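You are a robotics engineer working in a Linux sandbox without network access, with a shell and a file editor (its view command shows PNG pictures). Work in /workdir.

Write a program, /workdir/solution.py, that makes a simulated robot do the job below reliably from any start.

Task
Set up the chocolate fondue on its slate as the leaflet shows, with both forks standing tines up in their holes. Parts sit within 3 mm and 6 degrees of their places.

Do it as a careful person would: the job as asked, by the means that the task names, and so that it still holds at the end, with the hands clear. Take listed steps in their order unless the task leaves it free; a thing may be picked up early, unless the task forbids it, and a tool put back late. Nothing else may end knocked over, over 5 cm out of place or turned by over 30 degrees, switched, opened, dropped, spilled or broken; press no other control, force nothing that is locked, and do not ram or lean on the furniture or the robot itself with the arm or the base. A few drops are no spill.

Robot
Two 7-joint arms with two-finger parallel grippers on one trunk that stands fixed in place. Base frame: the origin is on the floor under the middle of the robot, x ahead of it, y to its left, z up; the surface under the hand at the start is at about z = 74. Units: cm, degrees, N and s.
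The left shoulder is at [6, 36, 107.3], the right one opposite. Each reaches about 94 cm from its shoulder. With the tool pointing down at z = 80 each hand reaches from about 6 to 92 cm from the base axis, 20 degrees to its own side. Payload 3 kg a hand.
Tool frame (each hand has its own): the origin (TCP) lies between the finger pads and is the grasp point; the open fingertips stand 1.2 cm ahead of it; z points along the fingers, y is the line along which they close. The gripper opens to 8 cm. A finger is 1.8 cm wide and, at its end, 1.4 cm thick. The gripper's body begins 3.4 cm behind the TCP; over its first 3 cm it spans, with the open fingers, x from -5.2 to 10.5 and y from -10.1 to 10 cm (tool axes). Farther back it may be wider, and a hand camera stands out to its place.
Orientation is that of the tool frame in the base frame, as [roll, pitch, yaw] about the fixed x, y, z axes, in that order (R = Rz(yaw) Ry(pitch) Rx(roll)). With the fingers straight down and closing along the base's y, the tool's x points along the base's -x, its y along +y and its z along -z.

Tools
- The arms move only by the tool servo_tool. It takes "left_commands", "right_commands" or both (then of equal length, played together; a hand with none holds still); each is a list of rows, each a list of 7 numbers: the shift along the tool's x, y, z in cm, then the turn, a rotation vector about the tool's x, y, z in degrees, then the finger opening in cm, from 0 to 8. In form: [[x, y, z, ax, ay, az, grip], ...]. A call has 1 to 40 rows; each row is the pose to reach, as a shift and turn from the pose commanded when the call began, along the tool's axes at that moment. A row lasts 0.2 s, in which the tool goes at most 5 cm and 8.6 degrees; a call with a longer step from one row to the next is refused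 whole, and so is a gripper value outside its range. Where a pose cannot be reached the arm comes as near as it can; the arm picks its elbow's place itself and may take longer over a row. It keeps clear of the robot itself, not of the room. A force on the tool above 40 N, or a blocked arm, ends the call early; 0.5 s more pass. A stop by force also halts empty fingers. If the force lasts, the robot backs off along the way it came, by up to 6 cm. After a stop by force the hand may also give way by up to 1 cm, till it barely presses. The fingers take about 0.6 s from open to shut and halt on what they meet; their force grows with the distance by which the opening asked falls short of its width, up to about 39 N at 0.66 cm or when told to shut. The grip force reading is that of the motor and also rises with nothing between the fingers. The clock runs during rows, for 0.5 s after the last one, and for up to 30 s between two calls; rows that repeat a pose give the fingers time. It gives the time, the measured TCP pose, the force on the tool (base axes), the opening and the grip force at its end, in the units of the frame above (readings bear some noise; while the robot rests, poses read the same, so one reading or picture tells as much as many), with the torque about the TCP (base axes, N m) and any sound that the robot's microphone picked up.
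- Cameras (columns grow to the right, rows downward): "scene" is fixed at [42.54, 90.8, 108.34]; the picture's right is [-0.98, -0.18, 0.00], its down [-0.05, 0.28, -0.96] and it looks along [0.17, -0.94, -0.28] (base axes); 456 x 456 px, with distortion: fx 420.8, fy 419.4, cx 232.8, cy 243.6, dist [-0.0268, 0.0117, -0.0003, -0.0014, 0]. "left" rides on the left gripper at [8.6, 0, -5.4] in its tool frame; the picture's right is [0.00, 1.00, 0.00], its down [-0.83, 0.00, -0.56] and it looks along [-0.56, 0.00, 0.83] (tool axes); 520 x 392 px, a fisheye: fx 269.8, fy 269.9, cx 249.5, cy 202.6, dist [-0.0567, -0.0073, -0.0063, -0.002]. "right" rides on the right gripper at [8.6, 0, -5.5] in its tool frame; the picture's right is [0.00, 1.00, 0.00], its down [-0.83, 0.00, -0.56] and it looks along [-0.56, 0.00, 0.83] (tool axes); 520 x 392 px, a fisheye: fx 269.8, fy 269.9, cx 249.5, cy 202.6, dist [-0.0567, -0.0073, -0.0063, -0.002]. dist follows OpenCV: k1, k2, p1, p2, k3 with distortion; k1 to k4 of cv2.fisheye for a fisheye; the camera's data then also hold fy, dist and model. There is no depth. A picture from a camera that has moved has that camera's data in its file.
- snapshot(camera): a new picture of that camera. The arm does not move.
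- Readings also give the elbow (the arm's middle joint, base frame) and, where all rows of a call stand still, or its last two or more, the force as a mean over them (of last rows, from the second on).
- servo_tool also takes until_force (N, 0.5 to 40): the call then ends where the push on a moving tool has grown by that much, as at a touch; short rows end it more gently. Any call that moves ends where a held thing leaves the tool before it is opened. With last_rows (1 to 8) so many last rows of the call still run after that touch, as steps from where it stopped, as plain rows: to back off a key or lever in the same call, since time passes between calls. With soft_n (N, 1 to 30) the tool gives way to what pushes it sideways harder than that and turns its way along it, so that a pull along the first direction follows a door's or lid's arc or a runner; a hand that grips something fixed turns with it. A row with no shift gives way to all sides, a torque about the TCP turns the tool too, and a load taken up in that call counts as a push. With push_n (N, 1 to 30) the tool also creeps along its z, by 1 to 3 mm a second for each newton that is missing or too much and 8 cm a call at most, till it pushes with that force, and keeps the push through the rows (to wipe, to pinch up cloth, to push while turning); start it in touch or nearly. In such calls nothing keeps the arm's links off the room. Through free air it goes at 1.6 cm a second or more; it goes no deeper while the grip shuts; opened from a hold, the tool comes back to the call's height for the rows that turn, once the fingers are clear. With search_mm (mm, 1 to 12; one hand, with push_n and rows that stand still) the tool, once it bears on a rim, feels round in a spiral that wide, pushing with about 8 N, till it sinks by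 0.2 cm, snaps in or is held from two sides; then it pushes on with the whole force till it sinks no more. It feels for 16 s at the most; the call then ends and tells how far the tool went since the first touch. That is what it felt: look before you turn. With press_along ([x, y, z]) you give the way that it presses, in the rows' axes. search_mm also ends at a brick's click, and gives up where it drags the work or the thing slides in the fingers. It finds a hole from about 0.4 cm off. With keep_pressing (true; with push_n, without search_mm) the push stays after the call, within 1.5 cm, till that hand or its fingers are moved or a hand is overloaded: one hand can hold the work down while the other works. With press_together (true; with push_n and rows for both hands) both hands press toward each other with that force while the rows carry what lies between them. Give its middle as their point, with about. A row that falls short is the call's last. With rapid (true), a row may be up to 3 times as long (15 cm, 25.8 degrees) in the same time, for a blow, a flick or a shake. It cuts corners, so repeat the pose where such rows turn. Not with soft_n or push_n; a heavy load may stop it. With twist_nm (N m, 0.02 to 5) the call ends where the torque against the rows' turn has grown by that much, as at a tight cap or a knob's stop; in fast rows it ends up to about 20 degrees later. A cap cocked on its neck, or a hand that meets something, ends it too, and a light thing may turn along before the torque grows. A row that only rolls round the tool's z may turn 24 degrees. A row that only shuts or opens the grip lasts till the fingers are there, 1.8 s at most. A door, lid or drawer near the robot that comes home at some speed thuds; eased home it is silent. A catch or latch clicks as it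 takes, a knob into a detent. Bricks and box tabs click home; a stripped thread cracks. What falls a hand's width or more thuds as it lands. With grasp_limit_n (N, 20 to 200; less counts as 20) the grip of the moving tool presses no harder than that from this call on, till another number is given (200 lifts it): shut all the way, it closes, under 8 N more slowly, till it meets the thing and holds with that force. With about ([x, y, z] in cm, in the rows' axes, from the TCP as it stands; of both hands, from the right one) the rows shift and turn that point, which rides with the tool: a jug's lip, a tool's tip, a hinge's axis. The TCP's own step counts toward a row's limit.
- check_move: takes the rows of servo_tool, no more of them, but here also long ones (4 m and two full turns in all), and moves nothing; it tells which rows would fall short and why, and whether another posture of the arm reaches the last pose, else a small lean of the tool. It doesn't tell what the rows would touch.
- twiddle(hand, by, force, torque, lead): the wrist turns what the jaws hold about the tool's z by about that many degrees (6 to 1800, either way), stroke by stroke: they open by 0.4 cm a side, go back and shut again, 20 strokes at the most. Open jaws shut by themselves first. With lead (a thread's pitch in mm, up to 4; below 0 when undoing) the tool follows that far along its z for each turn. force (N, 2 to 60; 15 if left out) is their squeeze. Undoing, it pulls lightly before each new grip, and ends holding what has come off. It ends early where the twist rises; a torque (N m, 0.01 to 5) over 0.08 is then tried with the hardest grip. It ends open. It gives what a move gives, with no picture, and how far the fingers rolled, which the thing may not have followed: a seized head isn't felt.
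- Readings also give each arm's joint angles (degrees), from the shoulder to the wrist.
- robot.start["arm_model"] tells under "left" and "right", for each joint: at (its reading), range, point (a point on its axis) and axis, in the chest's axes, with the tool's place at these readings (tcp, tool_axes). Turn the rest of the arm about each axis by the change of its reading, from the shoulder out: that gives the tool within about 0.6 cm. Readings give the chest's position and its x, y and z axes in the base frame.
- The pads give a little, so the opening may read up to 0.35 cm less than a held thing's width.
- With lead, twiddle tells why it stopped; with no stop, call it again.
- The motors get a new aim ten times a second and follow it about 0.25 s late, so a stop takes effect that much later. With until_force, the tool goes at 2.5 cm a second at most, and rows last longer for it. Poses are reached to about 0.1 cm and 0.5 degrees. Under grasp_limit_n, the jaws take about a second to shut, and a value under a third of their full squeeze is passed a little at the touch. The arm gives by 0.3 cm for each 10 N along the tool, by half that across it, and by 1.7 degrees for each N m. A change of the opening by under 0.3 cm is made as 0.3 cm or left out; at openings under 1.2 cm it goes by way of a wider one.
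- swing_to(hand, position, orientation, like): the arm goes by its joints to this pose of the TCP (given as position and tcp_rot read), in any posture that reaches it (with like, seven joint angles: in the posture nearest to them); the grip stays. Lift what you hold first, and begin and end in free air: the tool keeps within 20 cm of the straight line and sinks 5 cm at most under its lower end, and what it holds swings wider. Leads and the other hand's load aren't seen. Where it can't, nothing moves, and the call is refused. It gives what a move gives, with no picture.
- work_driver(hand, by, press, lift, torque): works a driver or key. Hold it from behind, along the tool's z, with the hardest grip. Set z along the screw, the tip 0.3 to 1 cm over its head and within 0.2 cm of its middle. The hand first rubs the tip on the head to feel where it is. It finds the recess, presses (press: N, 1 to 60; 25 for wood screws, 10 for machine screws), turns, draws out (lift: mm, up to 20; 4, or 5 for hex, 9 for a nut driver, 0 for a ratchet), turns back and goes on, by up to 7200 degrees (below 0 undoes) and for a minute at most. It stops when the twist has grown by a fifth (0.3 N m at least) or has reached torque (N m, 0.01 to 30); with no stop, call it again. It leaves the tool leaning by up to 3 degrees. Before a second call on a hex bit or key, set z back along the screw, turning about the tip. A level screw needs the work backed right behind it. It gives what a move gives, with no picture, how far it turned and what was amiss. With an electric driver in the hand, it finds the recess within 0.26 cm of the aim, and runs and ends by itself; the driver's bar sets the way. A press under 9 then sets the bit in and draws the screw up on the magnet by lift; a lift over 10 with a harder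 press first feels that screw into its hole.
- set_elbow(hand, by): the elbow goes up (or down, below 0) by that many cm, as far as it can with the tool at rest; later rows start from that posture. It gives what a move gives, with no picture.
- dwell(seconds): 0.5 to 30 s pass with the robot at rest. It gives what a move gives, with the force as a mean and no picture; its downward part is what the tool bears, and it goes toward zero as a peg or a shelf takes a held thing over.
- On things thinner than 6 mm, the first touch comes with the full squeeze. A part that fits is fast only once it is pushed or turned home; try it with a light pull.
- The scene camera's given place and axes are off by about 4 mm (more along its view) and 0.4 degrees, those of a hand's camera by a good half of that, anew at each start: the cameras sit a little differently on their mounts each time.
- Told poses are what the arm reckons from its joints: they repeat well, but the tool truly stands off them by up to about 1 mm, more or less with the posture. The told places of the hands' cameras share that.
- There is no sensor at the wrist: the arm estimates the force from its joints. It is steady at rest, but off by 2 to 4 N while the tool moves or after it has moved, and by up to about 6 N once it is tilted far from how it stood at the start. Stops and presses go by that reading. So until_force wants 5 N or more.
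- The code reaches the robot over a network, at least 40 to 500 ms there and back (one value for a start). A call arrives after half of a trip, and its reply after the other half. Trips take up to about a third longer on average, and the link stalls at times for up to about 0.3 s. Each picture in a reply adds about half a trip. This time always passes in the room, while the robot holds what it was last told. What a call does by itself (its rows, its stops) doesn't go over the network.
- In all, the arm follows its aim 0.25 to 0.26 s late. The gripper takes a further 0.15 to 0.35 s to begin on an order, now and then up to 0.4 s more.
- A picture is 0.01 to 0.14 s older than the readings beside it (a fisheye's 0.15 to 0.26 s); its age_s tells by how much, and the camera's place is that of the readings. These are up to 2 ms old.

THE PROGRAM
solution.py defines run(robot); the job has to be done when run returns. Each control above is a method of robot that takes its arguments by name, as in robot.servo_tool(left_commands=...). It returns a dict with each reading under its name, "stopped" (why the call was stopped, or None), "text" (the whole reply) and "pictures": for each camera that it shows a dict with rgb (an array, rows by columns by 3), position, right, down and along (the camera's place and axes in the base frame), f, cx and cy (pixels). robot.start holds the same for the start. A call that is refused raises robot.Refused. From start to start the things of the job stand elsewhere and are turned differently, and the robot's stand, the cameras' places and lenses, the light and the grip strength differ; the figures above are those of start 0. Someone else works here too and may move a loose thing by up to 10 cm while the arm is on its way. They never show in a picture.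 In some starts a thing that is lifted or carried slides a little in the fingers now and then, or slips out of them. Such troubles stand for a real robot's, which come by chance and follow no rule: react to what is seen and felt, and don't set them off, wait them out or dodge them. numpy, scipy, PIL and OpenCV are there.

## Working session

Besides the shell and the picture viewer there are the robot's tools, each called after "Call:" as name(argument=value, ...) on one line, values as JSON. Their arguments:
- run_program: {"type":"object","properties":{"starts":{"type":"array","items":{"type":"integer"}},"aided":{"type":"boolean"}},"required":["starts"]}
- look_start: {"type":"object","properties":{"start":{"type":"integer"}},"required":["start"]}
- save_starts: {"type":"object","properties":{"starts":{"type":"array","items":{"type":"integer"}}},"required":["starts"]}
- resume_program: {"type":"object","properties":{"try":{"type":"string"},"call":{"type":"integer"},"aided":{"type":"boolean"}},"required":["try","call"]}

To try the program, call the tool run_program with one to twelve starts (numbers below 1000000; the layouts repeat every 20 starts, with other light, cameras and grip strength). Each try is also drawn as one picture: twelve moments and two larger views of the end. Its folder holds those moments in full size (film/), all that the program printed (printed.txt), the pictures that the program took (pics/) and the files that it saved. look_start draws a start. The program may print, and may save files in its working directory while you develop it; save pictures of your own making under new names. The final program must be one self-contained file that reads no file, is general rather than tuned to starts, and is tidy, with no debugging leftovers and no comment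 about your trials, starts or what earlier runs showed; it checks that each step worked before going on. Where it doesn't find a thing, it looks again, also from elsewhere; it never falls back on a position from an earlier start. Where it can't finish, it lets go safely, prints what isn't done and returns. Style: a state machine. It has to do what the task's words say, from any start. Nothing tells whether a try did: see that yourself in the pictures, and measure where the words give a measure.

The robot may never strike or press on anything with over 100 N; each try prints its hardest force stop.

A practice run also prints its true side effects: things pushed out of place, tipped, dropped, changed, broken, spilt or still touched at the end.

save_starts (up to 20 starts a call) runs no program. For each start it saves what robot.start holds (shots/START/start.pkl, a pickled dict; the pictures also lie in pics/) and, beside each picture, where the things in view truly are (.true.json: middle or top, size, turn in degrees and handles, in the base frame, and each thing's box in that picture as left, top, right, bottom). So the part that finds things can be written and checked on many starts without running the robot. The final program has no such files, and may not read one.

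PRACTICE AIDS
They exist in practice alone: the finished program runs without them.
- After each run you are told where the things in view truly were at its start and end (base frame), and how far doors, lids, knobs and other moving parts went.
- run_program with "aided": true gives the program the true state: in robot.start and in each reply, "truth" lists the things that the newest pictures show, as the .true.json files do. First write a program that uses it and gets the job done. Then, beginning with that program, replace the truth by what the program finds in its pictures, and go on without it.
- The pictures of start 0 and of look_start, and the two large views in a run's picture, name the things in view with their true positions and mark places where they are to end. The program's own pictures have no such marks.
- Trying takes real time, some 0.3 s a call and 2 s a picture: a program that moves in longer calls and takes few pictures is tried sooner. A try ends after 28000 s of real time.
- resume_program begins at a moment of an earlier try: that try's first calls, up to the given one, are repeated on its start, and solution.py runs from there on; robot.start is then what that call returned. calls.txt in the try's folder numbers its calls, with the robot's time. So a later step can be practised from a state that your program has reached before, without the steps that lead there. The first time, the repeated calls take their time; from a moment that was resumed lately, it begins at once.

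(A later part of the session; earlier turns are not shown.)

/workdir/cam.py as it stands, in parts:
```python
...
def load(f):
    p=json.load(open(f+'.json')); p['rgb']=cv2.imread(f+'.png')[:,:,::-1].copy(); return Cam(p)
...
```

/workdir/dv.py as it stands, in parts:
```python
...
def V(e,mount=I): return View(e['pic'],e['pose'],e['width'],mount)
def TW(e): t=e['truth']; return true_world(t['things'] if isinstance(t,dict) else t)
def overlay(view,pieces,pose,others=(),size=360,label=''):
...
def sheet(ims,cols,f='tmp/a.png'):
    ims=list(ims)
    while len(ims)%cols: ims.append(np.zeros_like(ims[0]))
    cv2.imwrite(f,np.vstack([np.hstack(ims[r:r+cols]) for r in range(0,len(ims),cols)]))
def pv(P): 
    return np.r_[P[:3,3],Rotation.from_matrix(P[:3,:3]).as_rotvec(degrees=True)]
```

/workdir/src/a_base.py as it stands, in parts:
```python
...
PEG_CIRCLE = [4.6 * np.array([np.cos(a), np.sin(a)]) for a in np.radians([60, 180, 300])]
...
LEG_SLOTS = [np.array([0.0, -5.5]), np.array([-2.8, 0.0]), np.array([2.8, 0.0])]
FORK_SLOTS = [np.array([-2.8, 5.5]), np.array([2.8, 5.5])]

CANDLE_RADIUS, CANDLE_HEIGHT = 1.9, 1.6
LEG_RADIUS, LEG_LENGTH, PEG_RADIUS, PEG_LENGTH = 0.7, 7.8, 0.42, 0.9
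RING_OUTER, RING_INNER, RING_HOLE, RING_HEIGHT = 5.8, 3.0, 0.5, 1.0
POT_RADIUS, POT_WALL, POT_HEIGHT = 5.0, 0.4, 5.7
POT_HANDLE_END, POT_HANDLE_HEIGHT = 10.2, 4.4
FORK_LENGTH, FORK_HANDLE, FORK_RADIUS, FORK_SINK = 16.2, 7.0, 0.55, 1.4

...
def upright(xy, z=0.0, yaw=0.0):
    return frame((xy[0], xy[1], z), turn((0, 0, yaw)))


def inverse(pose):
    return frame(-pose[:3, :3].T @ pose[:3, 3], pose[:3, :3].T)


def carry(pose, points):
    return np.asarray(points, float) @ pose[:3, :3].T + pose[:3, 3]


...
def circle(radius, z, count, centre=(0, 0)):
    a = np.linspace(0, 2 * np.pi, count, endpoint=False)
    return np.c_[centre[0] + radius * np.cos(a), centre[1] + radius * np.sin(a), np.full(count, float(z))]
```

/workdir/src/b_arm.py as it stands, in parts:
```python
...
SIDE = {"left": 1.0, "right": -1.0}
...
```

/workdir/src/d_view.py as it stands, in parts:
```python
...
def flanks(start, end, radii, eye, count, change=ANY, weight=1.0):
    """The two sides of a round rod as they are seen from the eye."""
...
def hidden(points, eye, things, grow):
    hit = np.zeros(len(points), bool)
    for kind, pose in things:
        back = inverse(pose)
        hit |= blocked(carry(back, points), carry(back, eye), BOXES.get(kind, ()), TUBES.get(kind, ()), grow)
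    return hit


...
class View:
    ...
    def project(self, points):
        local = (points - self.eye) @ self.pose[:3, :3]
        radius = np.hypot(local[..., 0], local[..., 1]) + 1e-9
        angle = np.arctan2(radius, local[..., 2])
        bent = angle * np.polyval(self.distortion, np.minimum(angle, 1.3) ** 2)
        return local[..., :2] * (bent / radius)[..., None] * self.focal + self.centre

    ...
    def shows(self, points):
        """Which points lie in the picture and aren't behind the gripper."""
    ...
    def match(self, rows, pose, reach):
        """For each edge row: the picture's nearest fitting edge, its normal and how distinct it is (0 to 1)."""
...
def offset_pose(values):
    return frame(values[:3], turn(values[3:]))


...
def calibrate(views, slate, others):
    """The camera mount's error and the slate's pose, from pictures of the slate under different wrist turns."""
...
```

View /workdir/tmp/a.png

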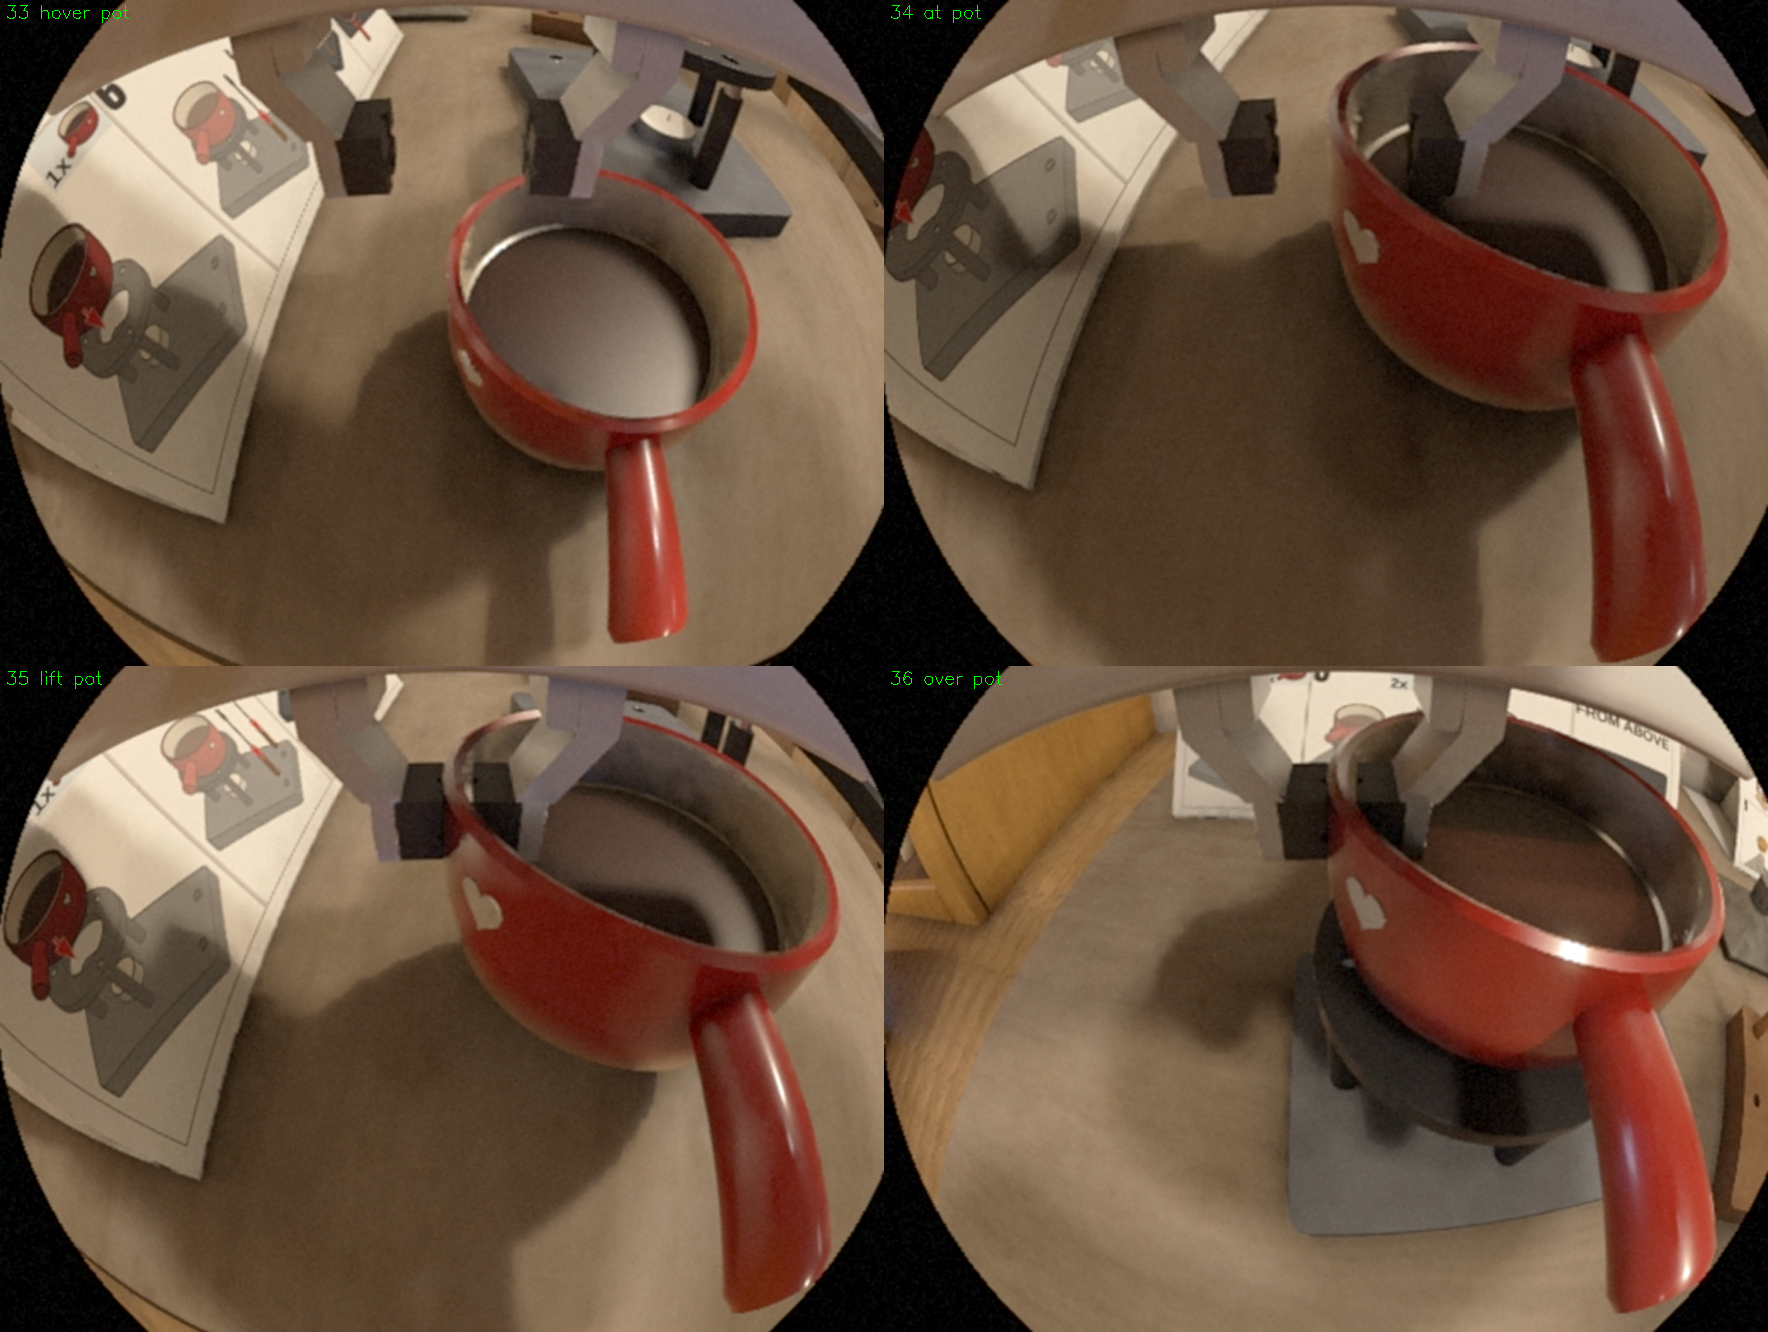

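```bash
cd /workdir && cat > tune.py <<'E'
exec(open('dv.py').read())
_outline=outline
def tune(kind,make,p0,groups,free=None,reaches=(6,5,4,3,2,2,1.5,1.5),prior=.5):
    """groups: list of (views, pose, freedom, others)"""
    global outline
    names=list(p0); p=np.array([p0[n] for n in names],float); x0=p.copy()
    off=[np.zeros(int((np.array(g[2])>0).sum())) for g in groups]
    def setp(p):
        global outline
        outline=lambda k,eye,p=p: make(eye,**dict(zip(names,p))) if k==kind else _outline(k,eye)
    def pose(g,o): f=np.array(g[2],float); return g[1]@offset_pose(o@np.diag(f)[f>0])
    for reach in reaches:
        setp(p); S=[]
        for gi,g in enumerate(groups):
            P=pose(g,off[gi])
            for v in g[0]:
                eye=carry(inverse(P),v.eye); allr=outline(kind,eye); pts=carry(P,allr[:,:3])
                keep=v.shows(pts)&~hidden(pts,v.eye,[(kind,P)],-.06)&~hidden(pts,v.eye,g[3],.1)&(allr[:,9]>0)
                if keep.sum()<3: continue
                f,n,d=v.match(allr[keep],P,reach); S.append((gi,v,keep,eye,f,n,np.sqrt(d*allr[keep,9])))
        def res(x):
            q=x[:len(p)]; o=np.split(x[len(p):],np.cumsum([len(a) for a in off])[:-1]); r=[(q-x0)/prior,x[len(p):]]
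            for gi,v,keep,eye,f,n,w in S:
                rows=make(eye,**dict(zip(names,q)))[keep]
                r.append(((v.project(carry(pose(groups[gi],o[gi]),rows[:,:3]))-f)*n).sum(1)*w)
            return np.concatenate(r)
        x=least_squares(res,np.r_[p,np.concatenate(off)],loss='cauchy',f_scale=.3*reach).x
        p=x[:len(p)]; off=np.split(x[len(p):],np.cumsum([len(a) for a in off])[:-1])
    setp(p); print({n:round(float(a),3) for n,a in zip(names,p)})
    ims=[]
    for g,o in zip(groups,off):
        P=pose(g,o); print('  off',pv(inverse(g[1])@P))
        ims+=[overlay(v,[(kind,I)],P,g[3],size=420) for v in g[0]]
    return ims
E
cat > t10.py <<'E'
exec(open('tune.py').read())
L=pickle.load(open('runs/005_start2/log.pkl','rb'))
S=upright((65,.8),74,-79); M={}
for h in SIDE: M[h],_=calibrate([V(e) for e in L if e['tag']=='cal' and e['hand']==h],S,[])
W=lambda ks:[V(L[k],M[L[k]['hand']]) for k in ks]
def pot(eye,ro,zo,ri,zi,h0,h1,r0,r1,rw):
    top=rim(ro,zo,72,LESS_RED); top[:,9]=np.einsum("ij,ij->i",circle(5,0,72)[:,:2],eye[:2]-circle(5,0,72)[:,:2])<0
    return np.vstack([top,rim(ri,zi,60,np.negative(LESS_RED)),flanks((0,0,3.4),(0,0,5.0),(rw,rw),eye,4,LESS_RED),flanks((0,-6,h0),(0,-9.7,h1),(r0,r1),eye,12,LESS_RED)])
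w=TW(L[0])
ims=tune('pot',pot,dict(ro=4.92,zo=5.67,ri=4.6,zi=5.7,h0=4.4,h1=4.4,r0=.8,r1=.95,rw=4.9),[(W([0,2,3,4,33,34]),w['pot'],(.2,.2,0,0,0,2),[]),(W([36]),L[36]['pose']@inverse(L[36]['grasp']),(.3,.3,.3,1,1,3),[])])
sheet(ims,4)
E
python t10.py
```

```text
{'ro': 4.951, 'zo': 5.802, 'ri': 4.58, 'zi': 5.727, 'h0': 4.397, 'h1': 4.515, 'r0': 0.842, 'r1': 1.018, 'rw': 4.9}
  off [-0.02  0.02  0.    0.    0.   -0.31]
  off [-0.12  0.03 -0.3   0.35  0.43  2.19]
```

View /workdir/tmp/a.png

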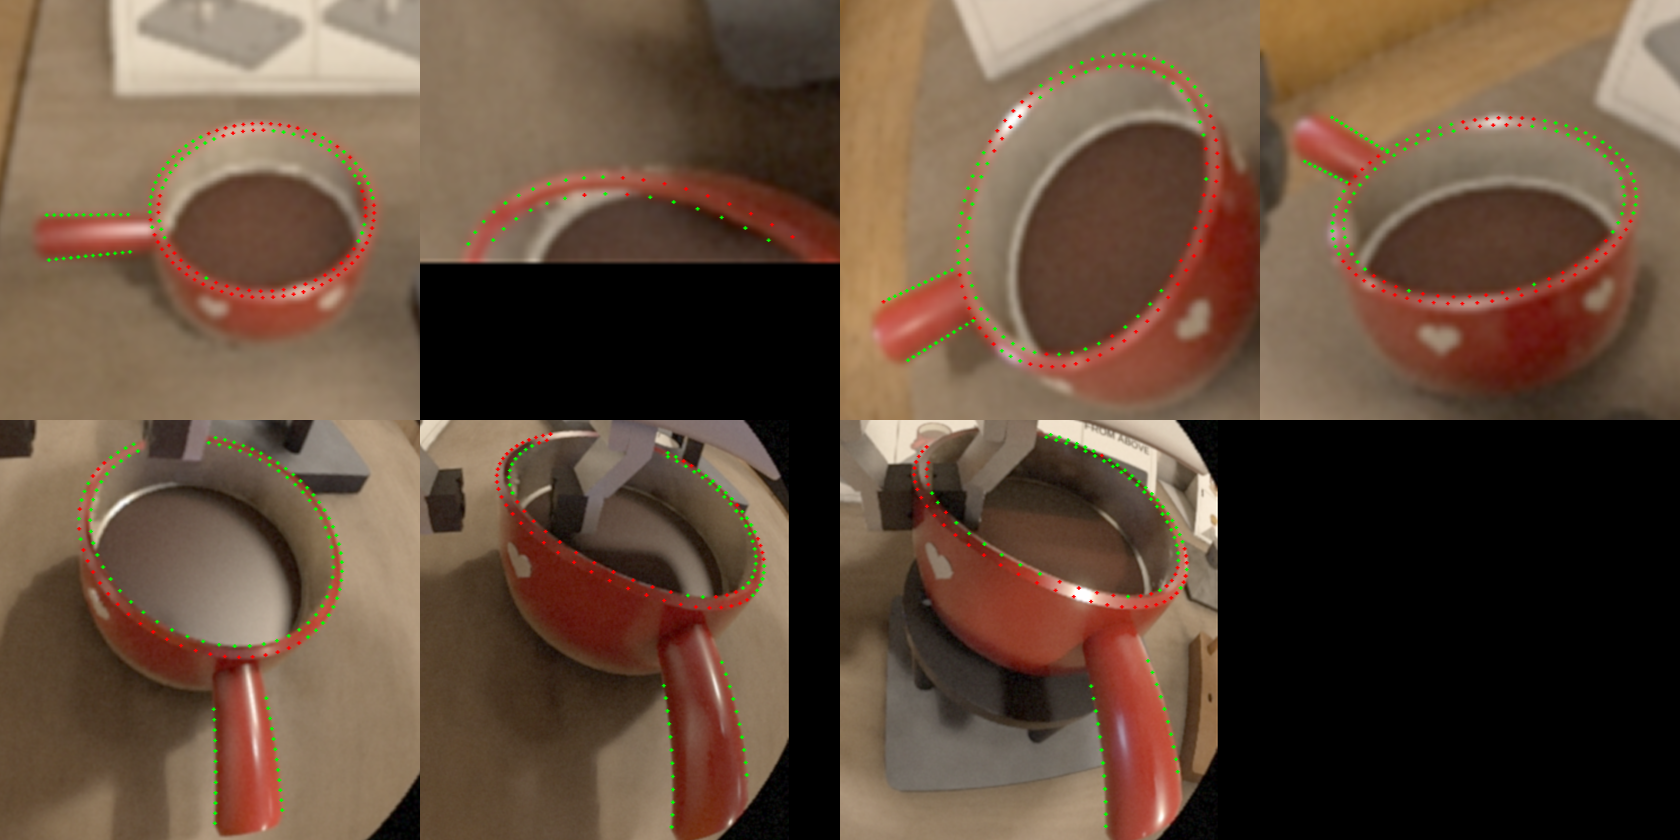

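```bash
cd /workdir && cat > t11.py <<'E'
exec(open('tune.py').read())
L=pickle.load(open('runs/005_start2/log.pkl','rb'))
S=upright((65,.8),74,-79); M={}
for h in SIDE: M[h],_=calibrate([V(e) for e in L if e['tag']=='cal' and e['hand']==h],S,[])
W=lambda ks:[V(L[k],M[L[k]['hand']]) for k in ks]
w=TW(L[0]); held=lambda k:L[k]['pose']@inverse(L[k]['grasp'])
def candle(eye,r,z,rb,zb): return np.vstack([rim(r,z,40,DARKER),rim(rb,zb,24,ANY,.3)])
ims=tune('candle',candle,dict(r=1.9,z=1.7,rb=1.9,zb=0),[(W([0,8,9]),w['candle'],(.2,.2,0,0,0,0),[]),(W([12,17,22]),upright((64.4,4.3),75.4),(.3,.3,0,0,0,0),[('slate',S)]),(W([10]),held(10),(.2,.2,.1,1,1,0),[])])
def ring(eye,ro,z,ri,rh,rob,zb,rib,pc):
    return np.vstack([rim(ro,z,60),rim(ri,z,36),rim(rob,zb,48,BRIGHTER,.6),rim(rib,zb,24,DARKER,.6)]+[rim(rh,z,14,ANY,1.,h*pc/4.6) for h in PEG_CIRCLE])
ims+=tune('ring',ring,dict(ro=5.8,z=1,ri=3,rh=.5,rob=5.8,zb=0,rib=3,pc=4.6),[(W([28,29]),w['ring'],(.2,.2,0,0,0,2),[]),(W([0]),w['ring'],(.2,.2,0,0,0,2),[]),(W([30]),held(30),(.2,.2,.2,1,1,2),[]),(W([31]),held(31),(.2,.2,.2,1,1,2),[])],reaches=(3,3,2,2,1.5,1.5))
sheet(ims,4)
E
python t11.py
```

```text
{'r': 1.904, 'z': 1.866, 'rb': 1.878, 'zb': 0.147}
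  off [-0.05  0.04  0.    0.    0.    0.  ]
  off [-0.05 -0.01  0.    0.    0.    0.  ]
  off [-0.04  0.08 -0.01 -0.17 -0.03  0.  ]
{'ro': 5.792, 'z': 1.026, 'ri': 3.015, 'rh': 0.507, 'rob': 5.787, 'zb': 0.08, 'rib': 3.0, 'pc': 4.601}
  off [-0.03  0.12  0.    0.    0.    0.27]
  off [ 0.08  0.04  0.    0.    0.   -0.05]
  off [ 0.04  0.12 -0.15  0.04 -0.04  0.16]
  off [ 0.06  0.07 -0.18  0.01 -0.02  0.23]
```

View /workdir/tmp/a.png

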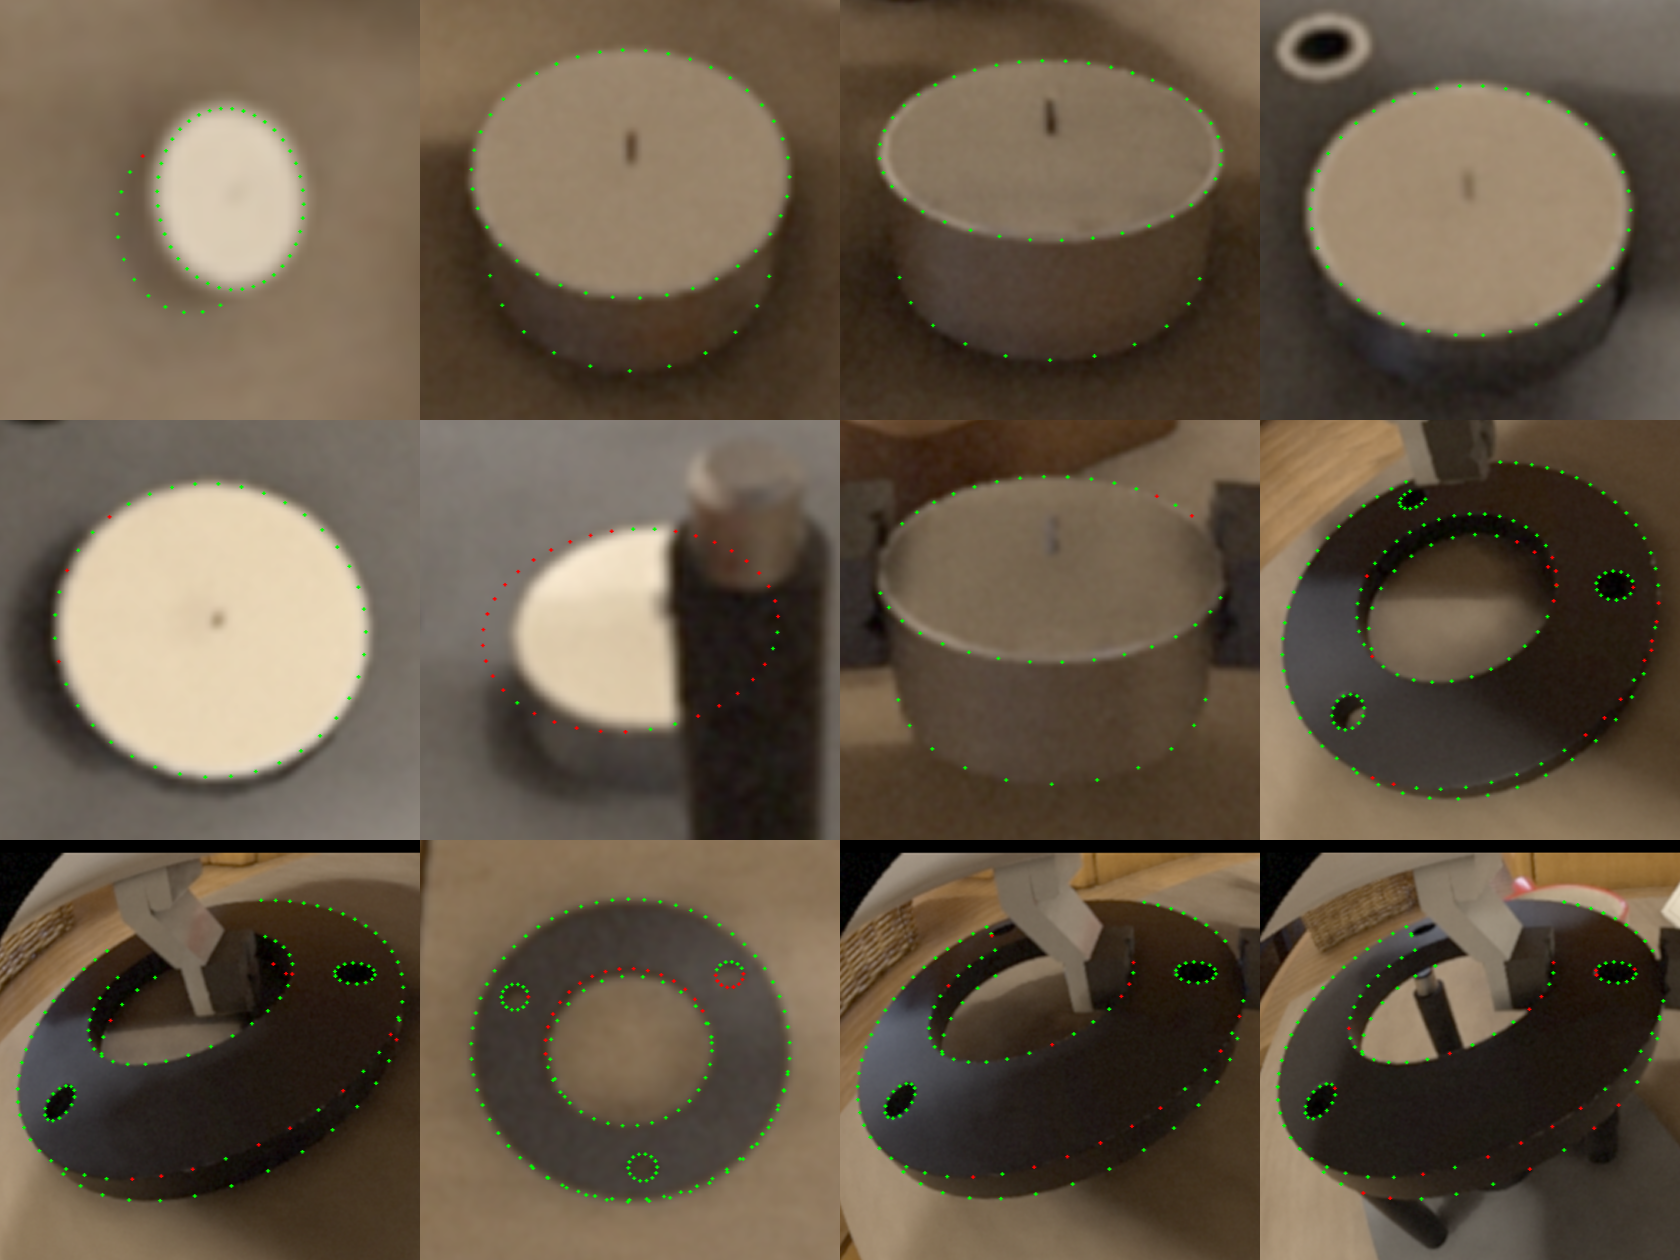

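```bash
cd /workdir && cat > t12.py <<'E'
exec(open('tune.py').read())
L=pickle.load(open('runs/005_start2/log.pkl','rb'))
S=upright((65,.8),74,-79); M={}
for h in SIDE: M[h],_=calibrate([V(e) for e in L if e['tag']=='cal' and e['hand']==h],S,[])
W=lambda ks:[V(L[k],M[L[k]['hand']]) for k in ks]
w=TW(L[0]); held=lambda k:L[k]['pose']@inverse(L[k]['grasp']); H=w['holder']
def fork(eye,r,rt,zt,rb,zb,rs):
    top=rim(rt,zt,20,LESS_BROWN); top[:,9]=circle(1,0,20)[:,:2]@eye[:2]<0
    return np.vstack([flanks((0,0,.2),(0,0,6.3),(r,r),eye,14,LESS_BROWN),rim(rb,zb,24,LESS_BROWN),top,flanks((0,0,8),(0,0,13),(rs,rs),eye,6,ANY,.4)])
hf=(.1,.1,.03,.3,.3,0)
ims=tune('fork',fork,dict(r=.55,rt=.5,zt=6.5,rb=.51,zb=.03,rs=.13),[(W([38,39]),H@upright(FORK_SLOTS[0],1.2),(.2,.2,0,.2,.2,0),[('holder',H)]),(W([43,44]),H@upright(FORK_SLOTS[1],1.2),(.2,.2,0,.2,.2,0),[('holder',H)]),(W([45]),held(45),hf,[]),(W([46]),held(46),hf,[]),(W([42]),upright((69.95,-6.6),74.6),(.2,.2,0,.2,.2,0),[('slate',S)])],reaches=(3,3,2,2,1.5,1.5))
def leg(eye,hx,low,high,rp,rt,zt,rb):
    return np.vstack([flanks((0,0,1.1),(0,0,6.7),(hx,hx),eye,12,BRIGHTER,.6),flanks((0,0,7.2),(0,0,7.65),(rp,rp),eye,3,ANY,.6),rim(hx,low,20,BRIGHTER),rim(rp,high,16,DARKER),rim(rt,zt,12,ANY,.5),rim(rb,.03,12,ANY,.5)])
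ims+=tune('leg',leg,dict(hx=.665,low=.9,high=6.9,rp=.42,rt=.37,zt=7.8,rb=.39),[(W([13,14]),H@upright(LEG_SLOTS[0],1.7),(.2,.2,0,.2,.2,0),[('holder',H)]),(W([18,19]),H@upright(LEG_SLOTS[1],1.7),(.2,.2,0,.2,.2,0),[('holder',H)]),(W([15]),held(15),hf,[]),(W([16]),held(16),hf,[]),(W([20]),held(20),hf,[]),(W([21]),held(21),hf,[])],reaches=(3,3,2,2,1.5,1.5))
sheet([cv2.resize(i,None,fx=.85,fy=.85) for i in ims],5)
E
python t12.py
```

```text
{'r': 0.536, 'rt': 0.515, 'zt': 6.456, 'rb': 0.521, 'zb': -0.177, 'rs': 0.143}
  off [0.05 0.17 0.   0.09 0.   0.  ]
  off [ 0.03  0.14  0.    0.05 -0.   -0.  ]
  off [ 0.02  0.07 -0.    0.13 -0.01  0.  ]
  off [-0.08  0.04  0.    0.23  0.    0.  ]
  off [0.06 0.   0.   0.   0.01 0.  ]
{'hx': 0.678, 'low': 0.902, 'high': 6.919, 'rp': 0.448, 'rt': 0.335, 'zt': 7.828, 'rb': 0.366}
  off [ 0.03 -0.01  0.   -0.    0.04 -0.  ]
  off [ 0.07  0.04  0.   -0.15 -0.03  0.  ]
  off [ 0.05 -0.01 -0.01  0.02 -0.16  0.  ]
  off [ 0.04  0.01  0.02 -0.05  0.03  0.  ]
  off [ 0.09  0.09  0.    0.36  0.06 -0.  ]
  off [ 0.11  0.08 -0.01 -0.02 -0.11 -0.  ]
```

View /workdir/tmp/a.png

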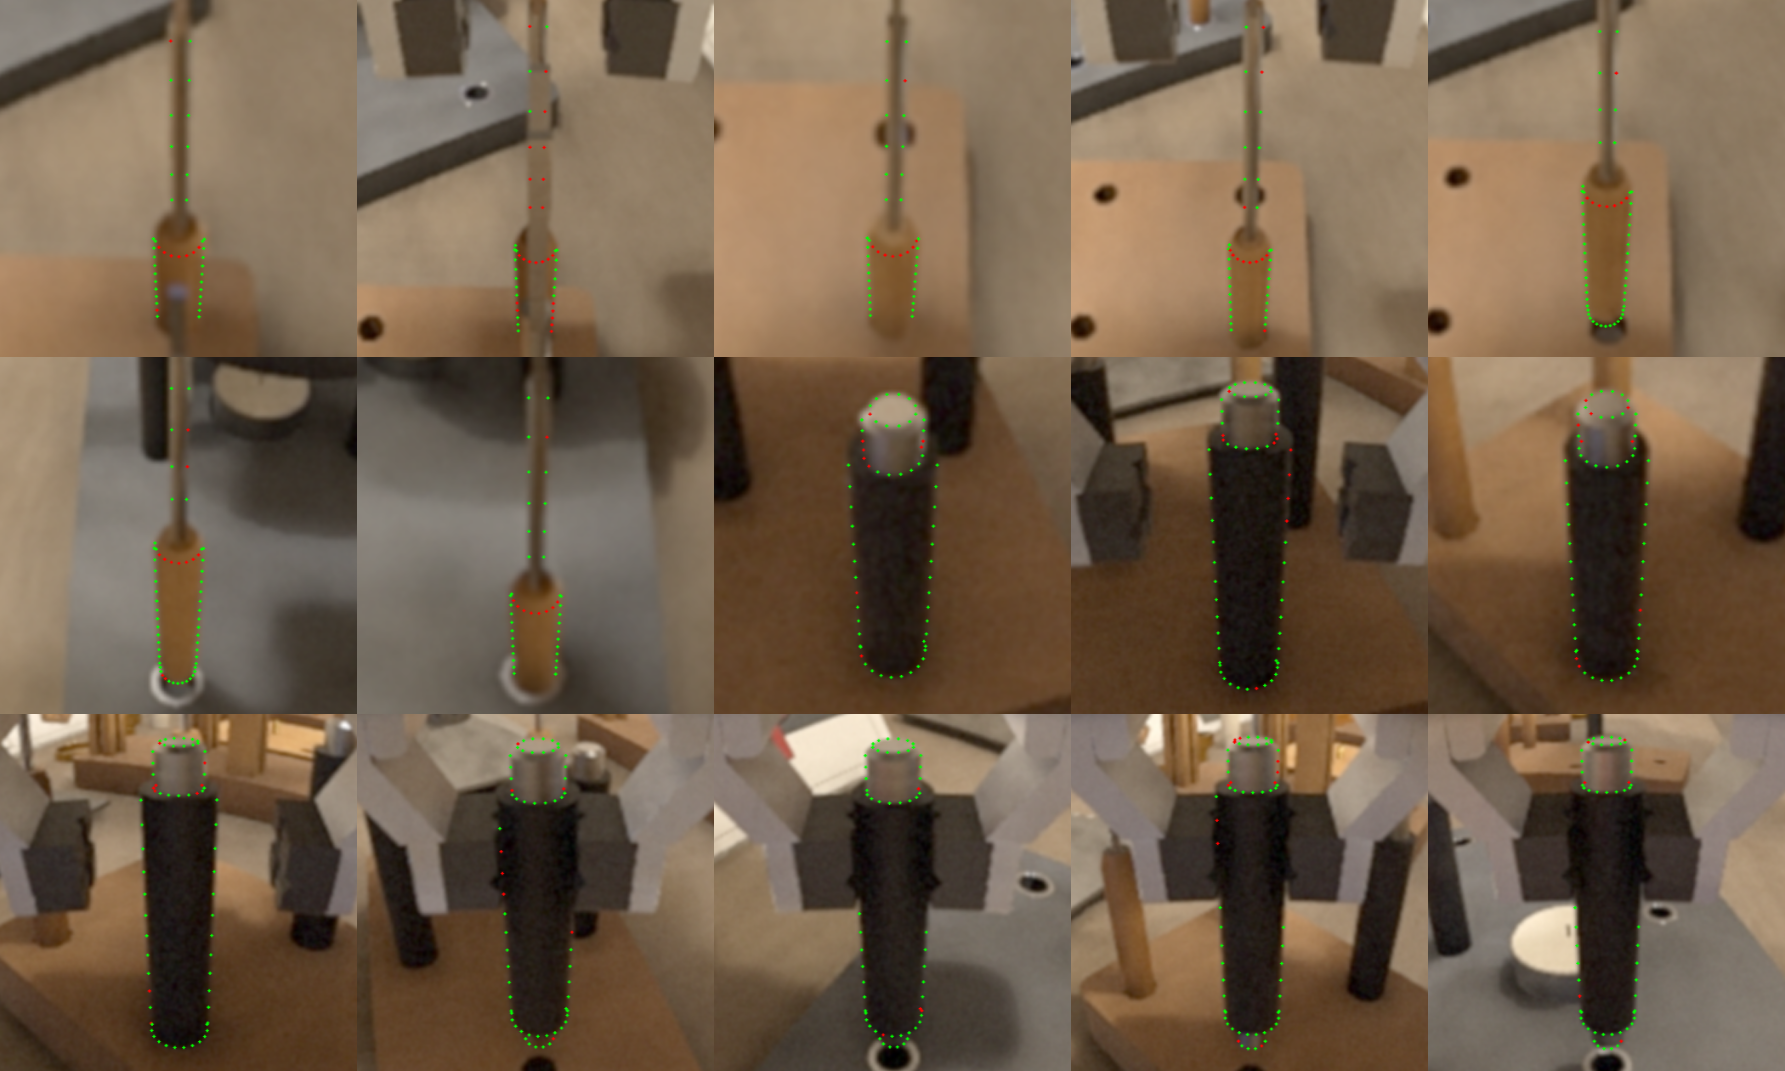

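```bash
cd /workdir && python - <<'E'
import re
s=open('src/a_base.py').read()
s=s.replace("CANDLE_RADIUS, CANDLE_HEIGHT = 1.9, 1.6","CANDLE_RADIUS, CANDLE_HEIGHT = 1.9, 1.85")
s=s.replace("= 0.7, 7.8, 0.42, 0.9","= 0.7, 7.8, 0.44, 0.9")
s=s.replace("POT_RADIUS, POT_WALL, POT_HEIGHT = 5.0, 0.4, 5.7","POT_RADIUS, POT_WALL, POT_HEIGHT, POT_FOOT = 5.0, 0.4, 5.7, 0.5")
s=s.replace("10.2, 4.4","10.2, 4.45")
s=s.replace("16.2, 7.0, 0.55, 1.4","16.2, 6.6, 0.55, 1.4")
open('src/a_base.py','w').write(s)
E
sed -i 's/ims+=tune(.leg.*$//' t12.py && sed -i 's/(W(\[45\]),held(45),hf,\[\]),(W(\[46\]),held(46),hf,\[\])/(W([45]),held(45),hf,[]),(W([46]),held(46),hf,[]),(W([40]),held(40)@frame((0,0,-.3)),hf,[]),(W([41]),held(41)@frame((0,0,-.3)),hf,[])/; s/zt=6.5/zt=6.7/' t12.py && python t12.py
```

```text
{'r': 0.528, 'rt': 0.461, 'zt': 6.711, 'rb': 0.53, 'zb': -0.042, 'rs': 0.149}
  off [ 0.08  0.17  0.    0.09 -0.   -0.  ]
  off [ 0.1   0.14  0.    0.05 -0.    0.  ]
  off [ 0.06  0.07  0.    0.13 -0.05 -0.  ]
  off [-0.03  0.04 -0.    0.19  0.44 -0.  ]
  off [ 0.01  0.05 -0.    0.03  0.02  0.  ]
  off [-0.04  0.01  0.   -0.02  0.    0.  ]
  off [ 0.07 -0.06  0.    0.01 -0.01  0.  ]
```

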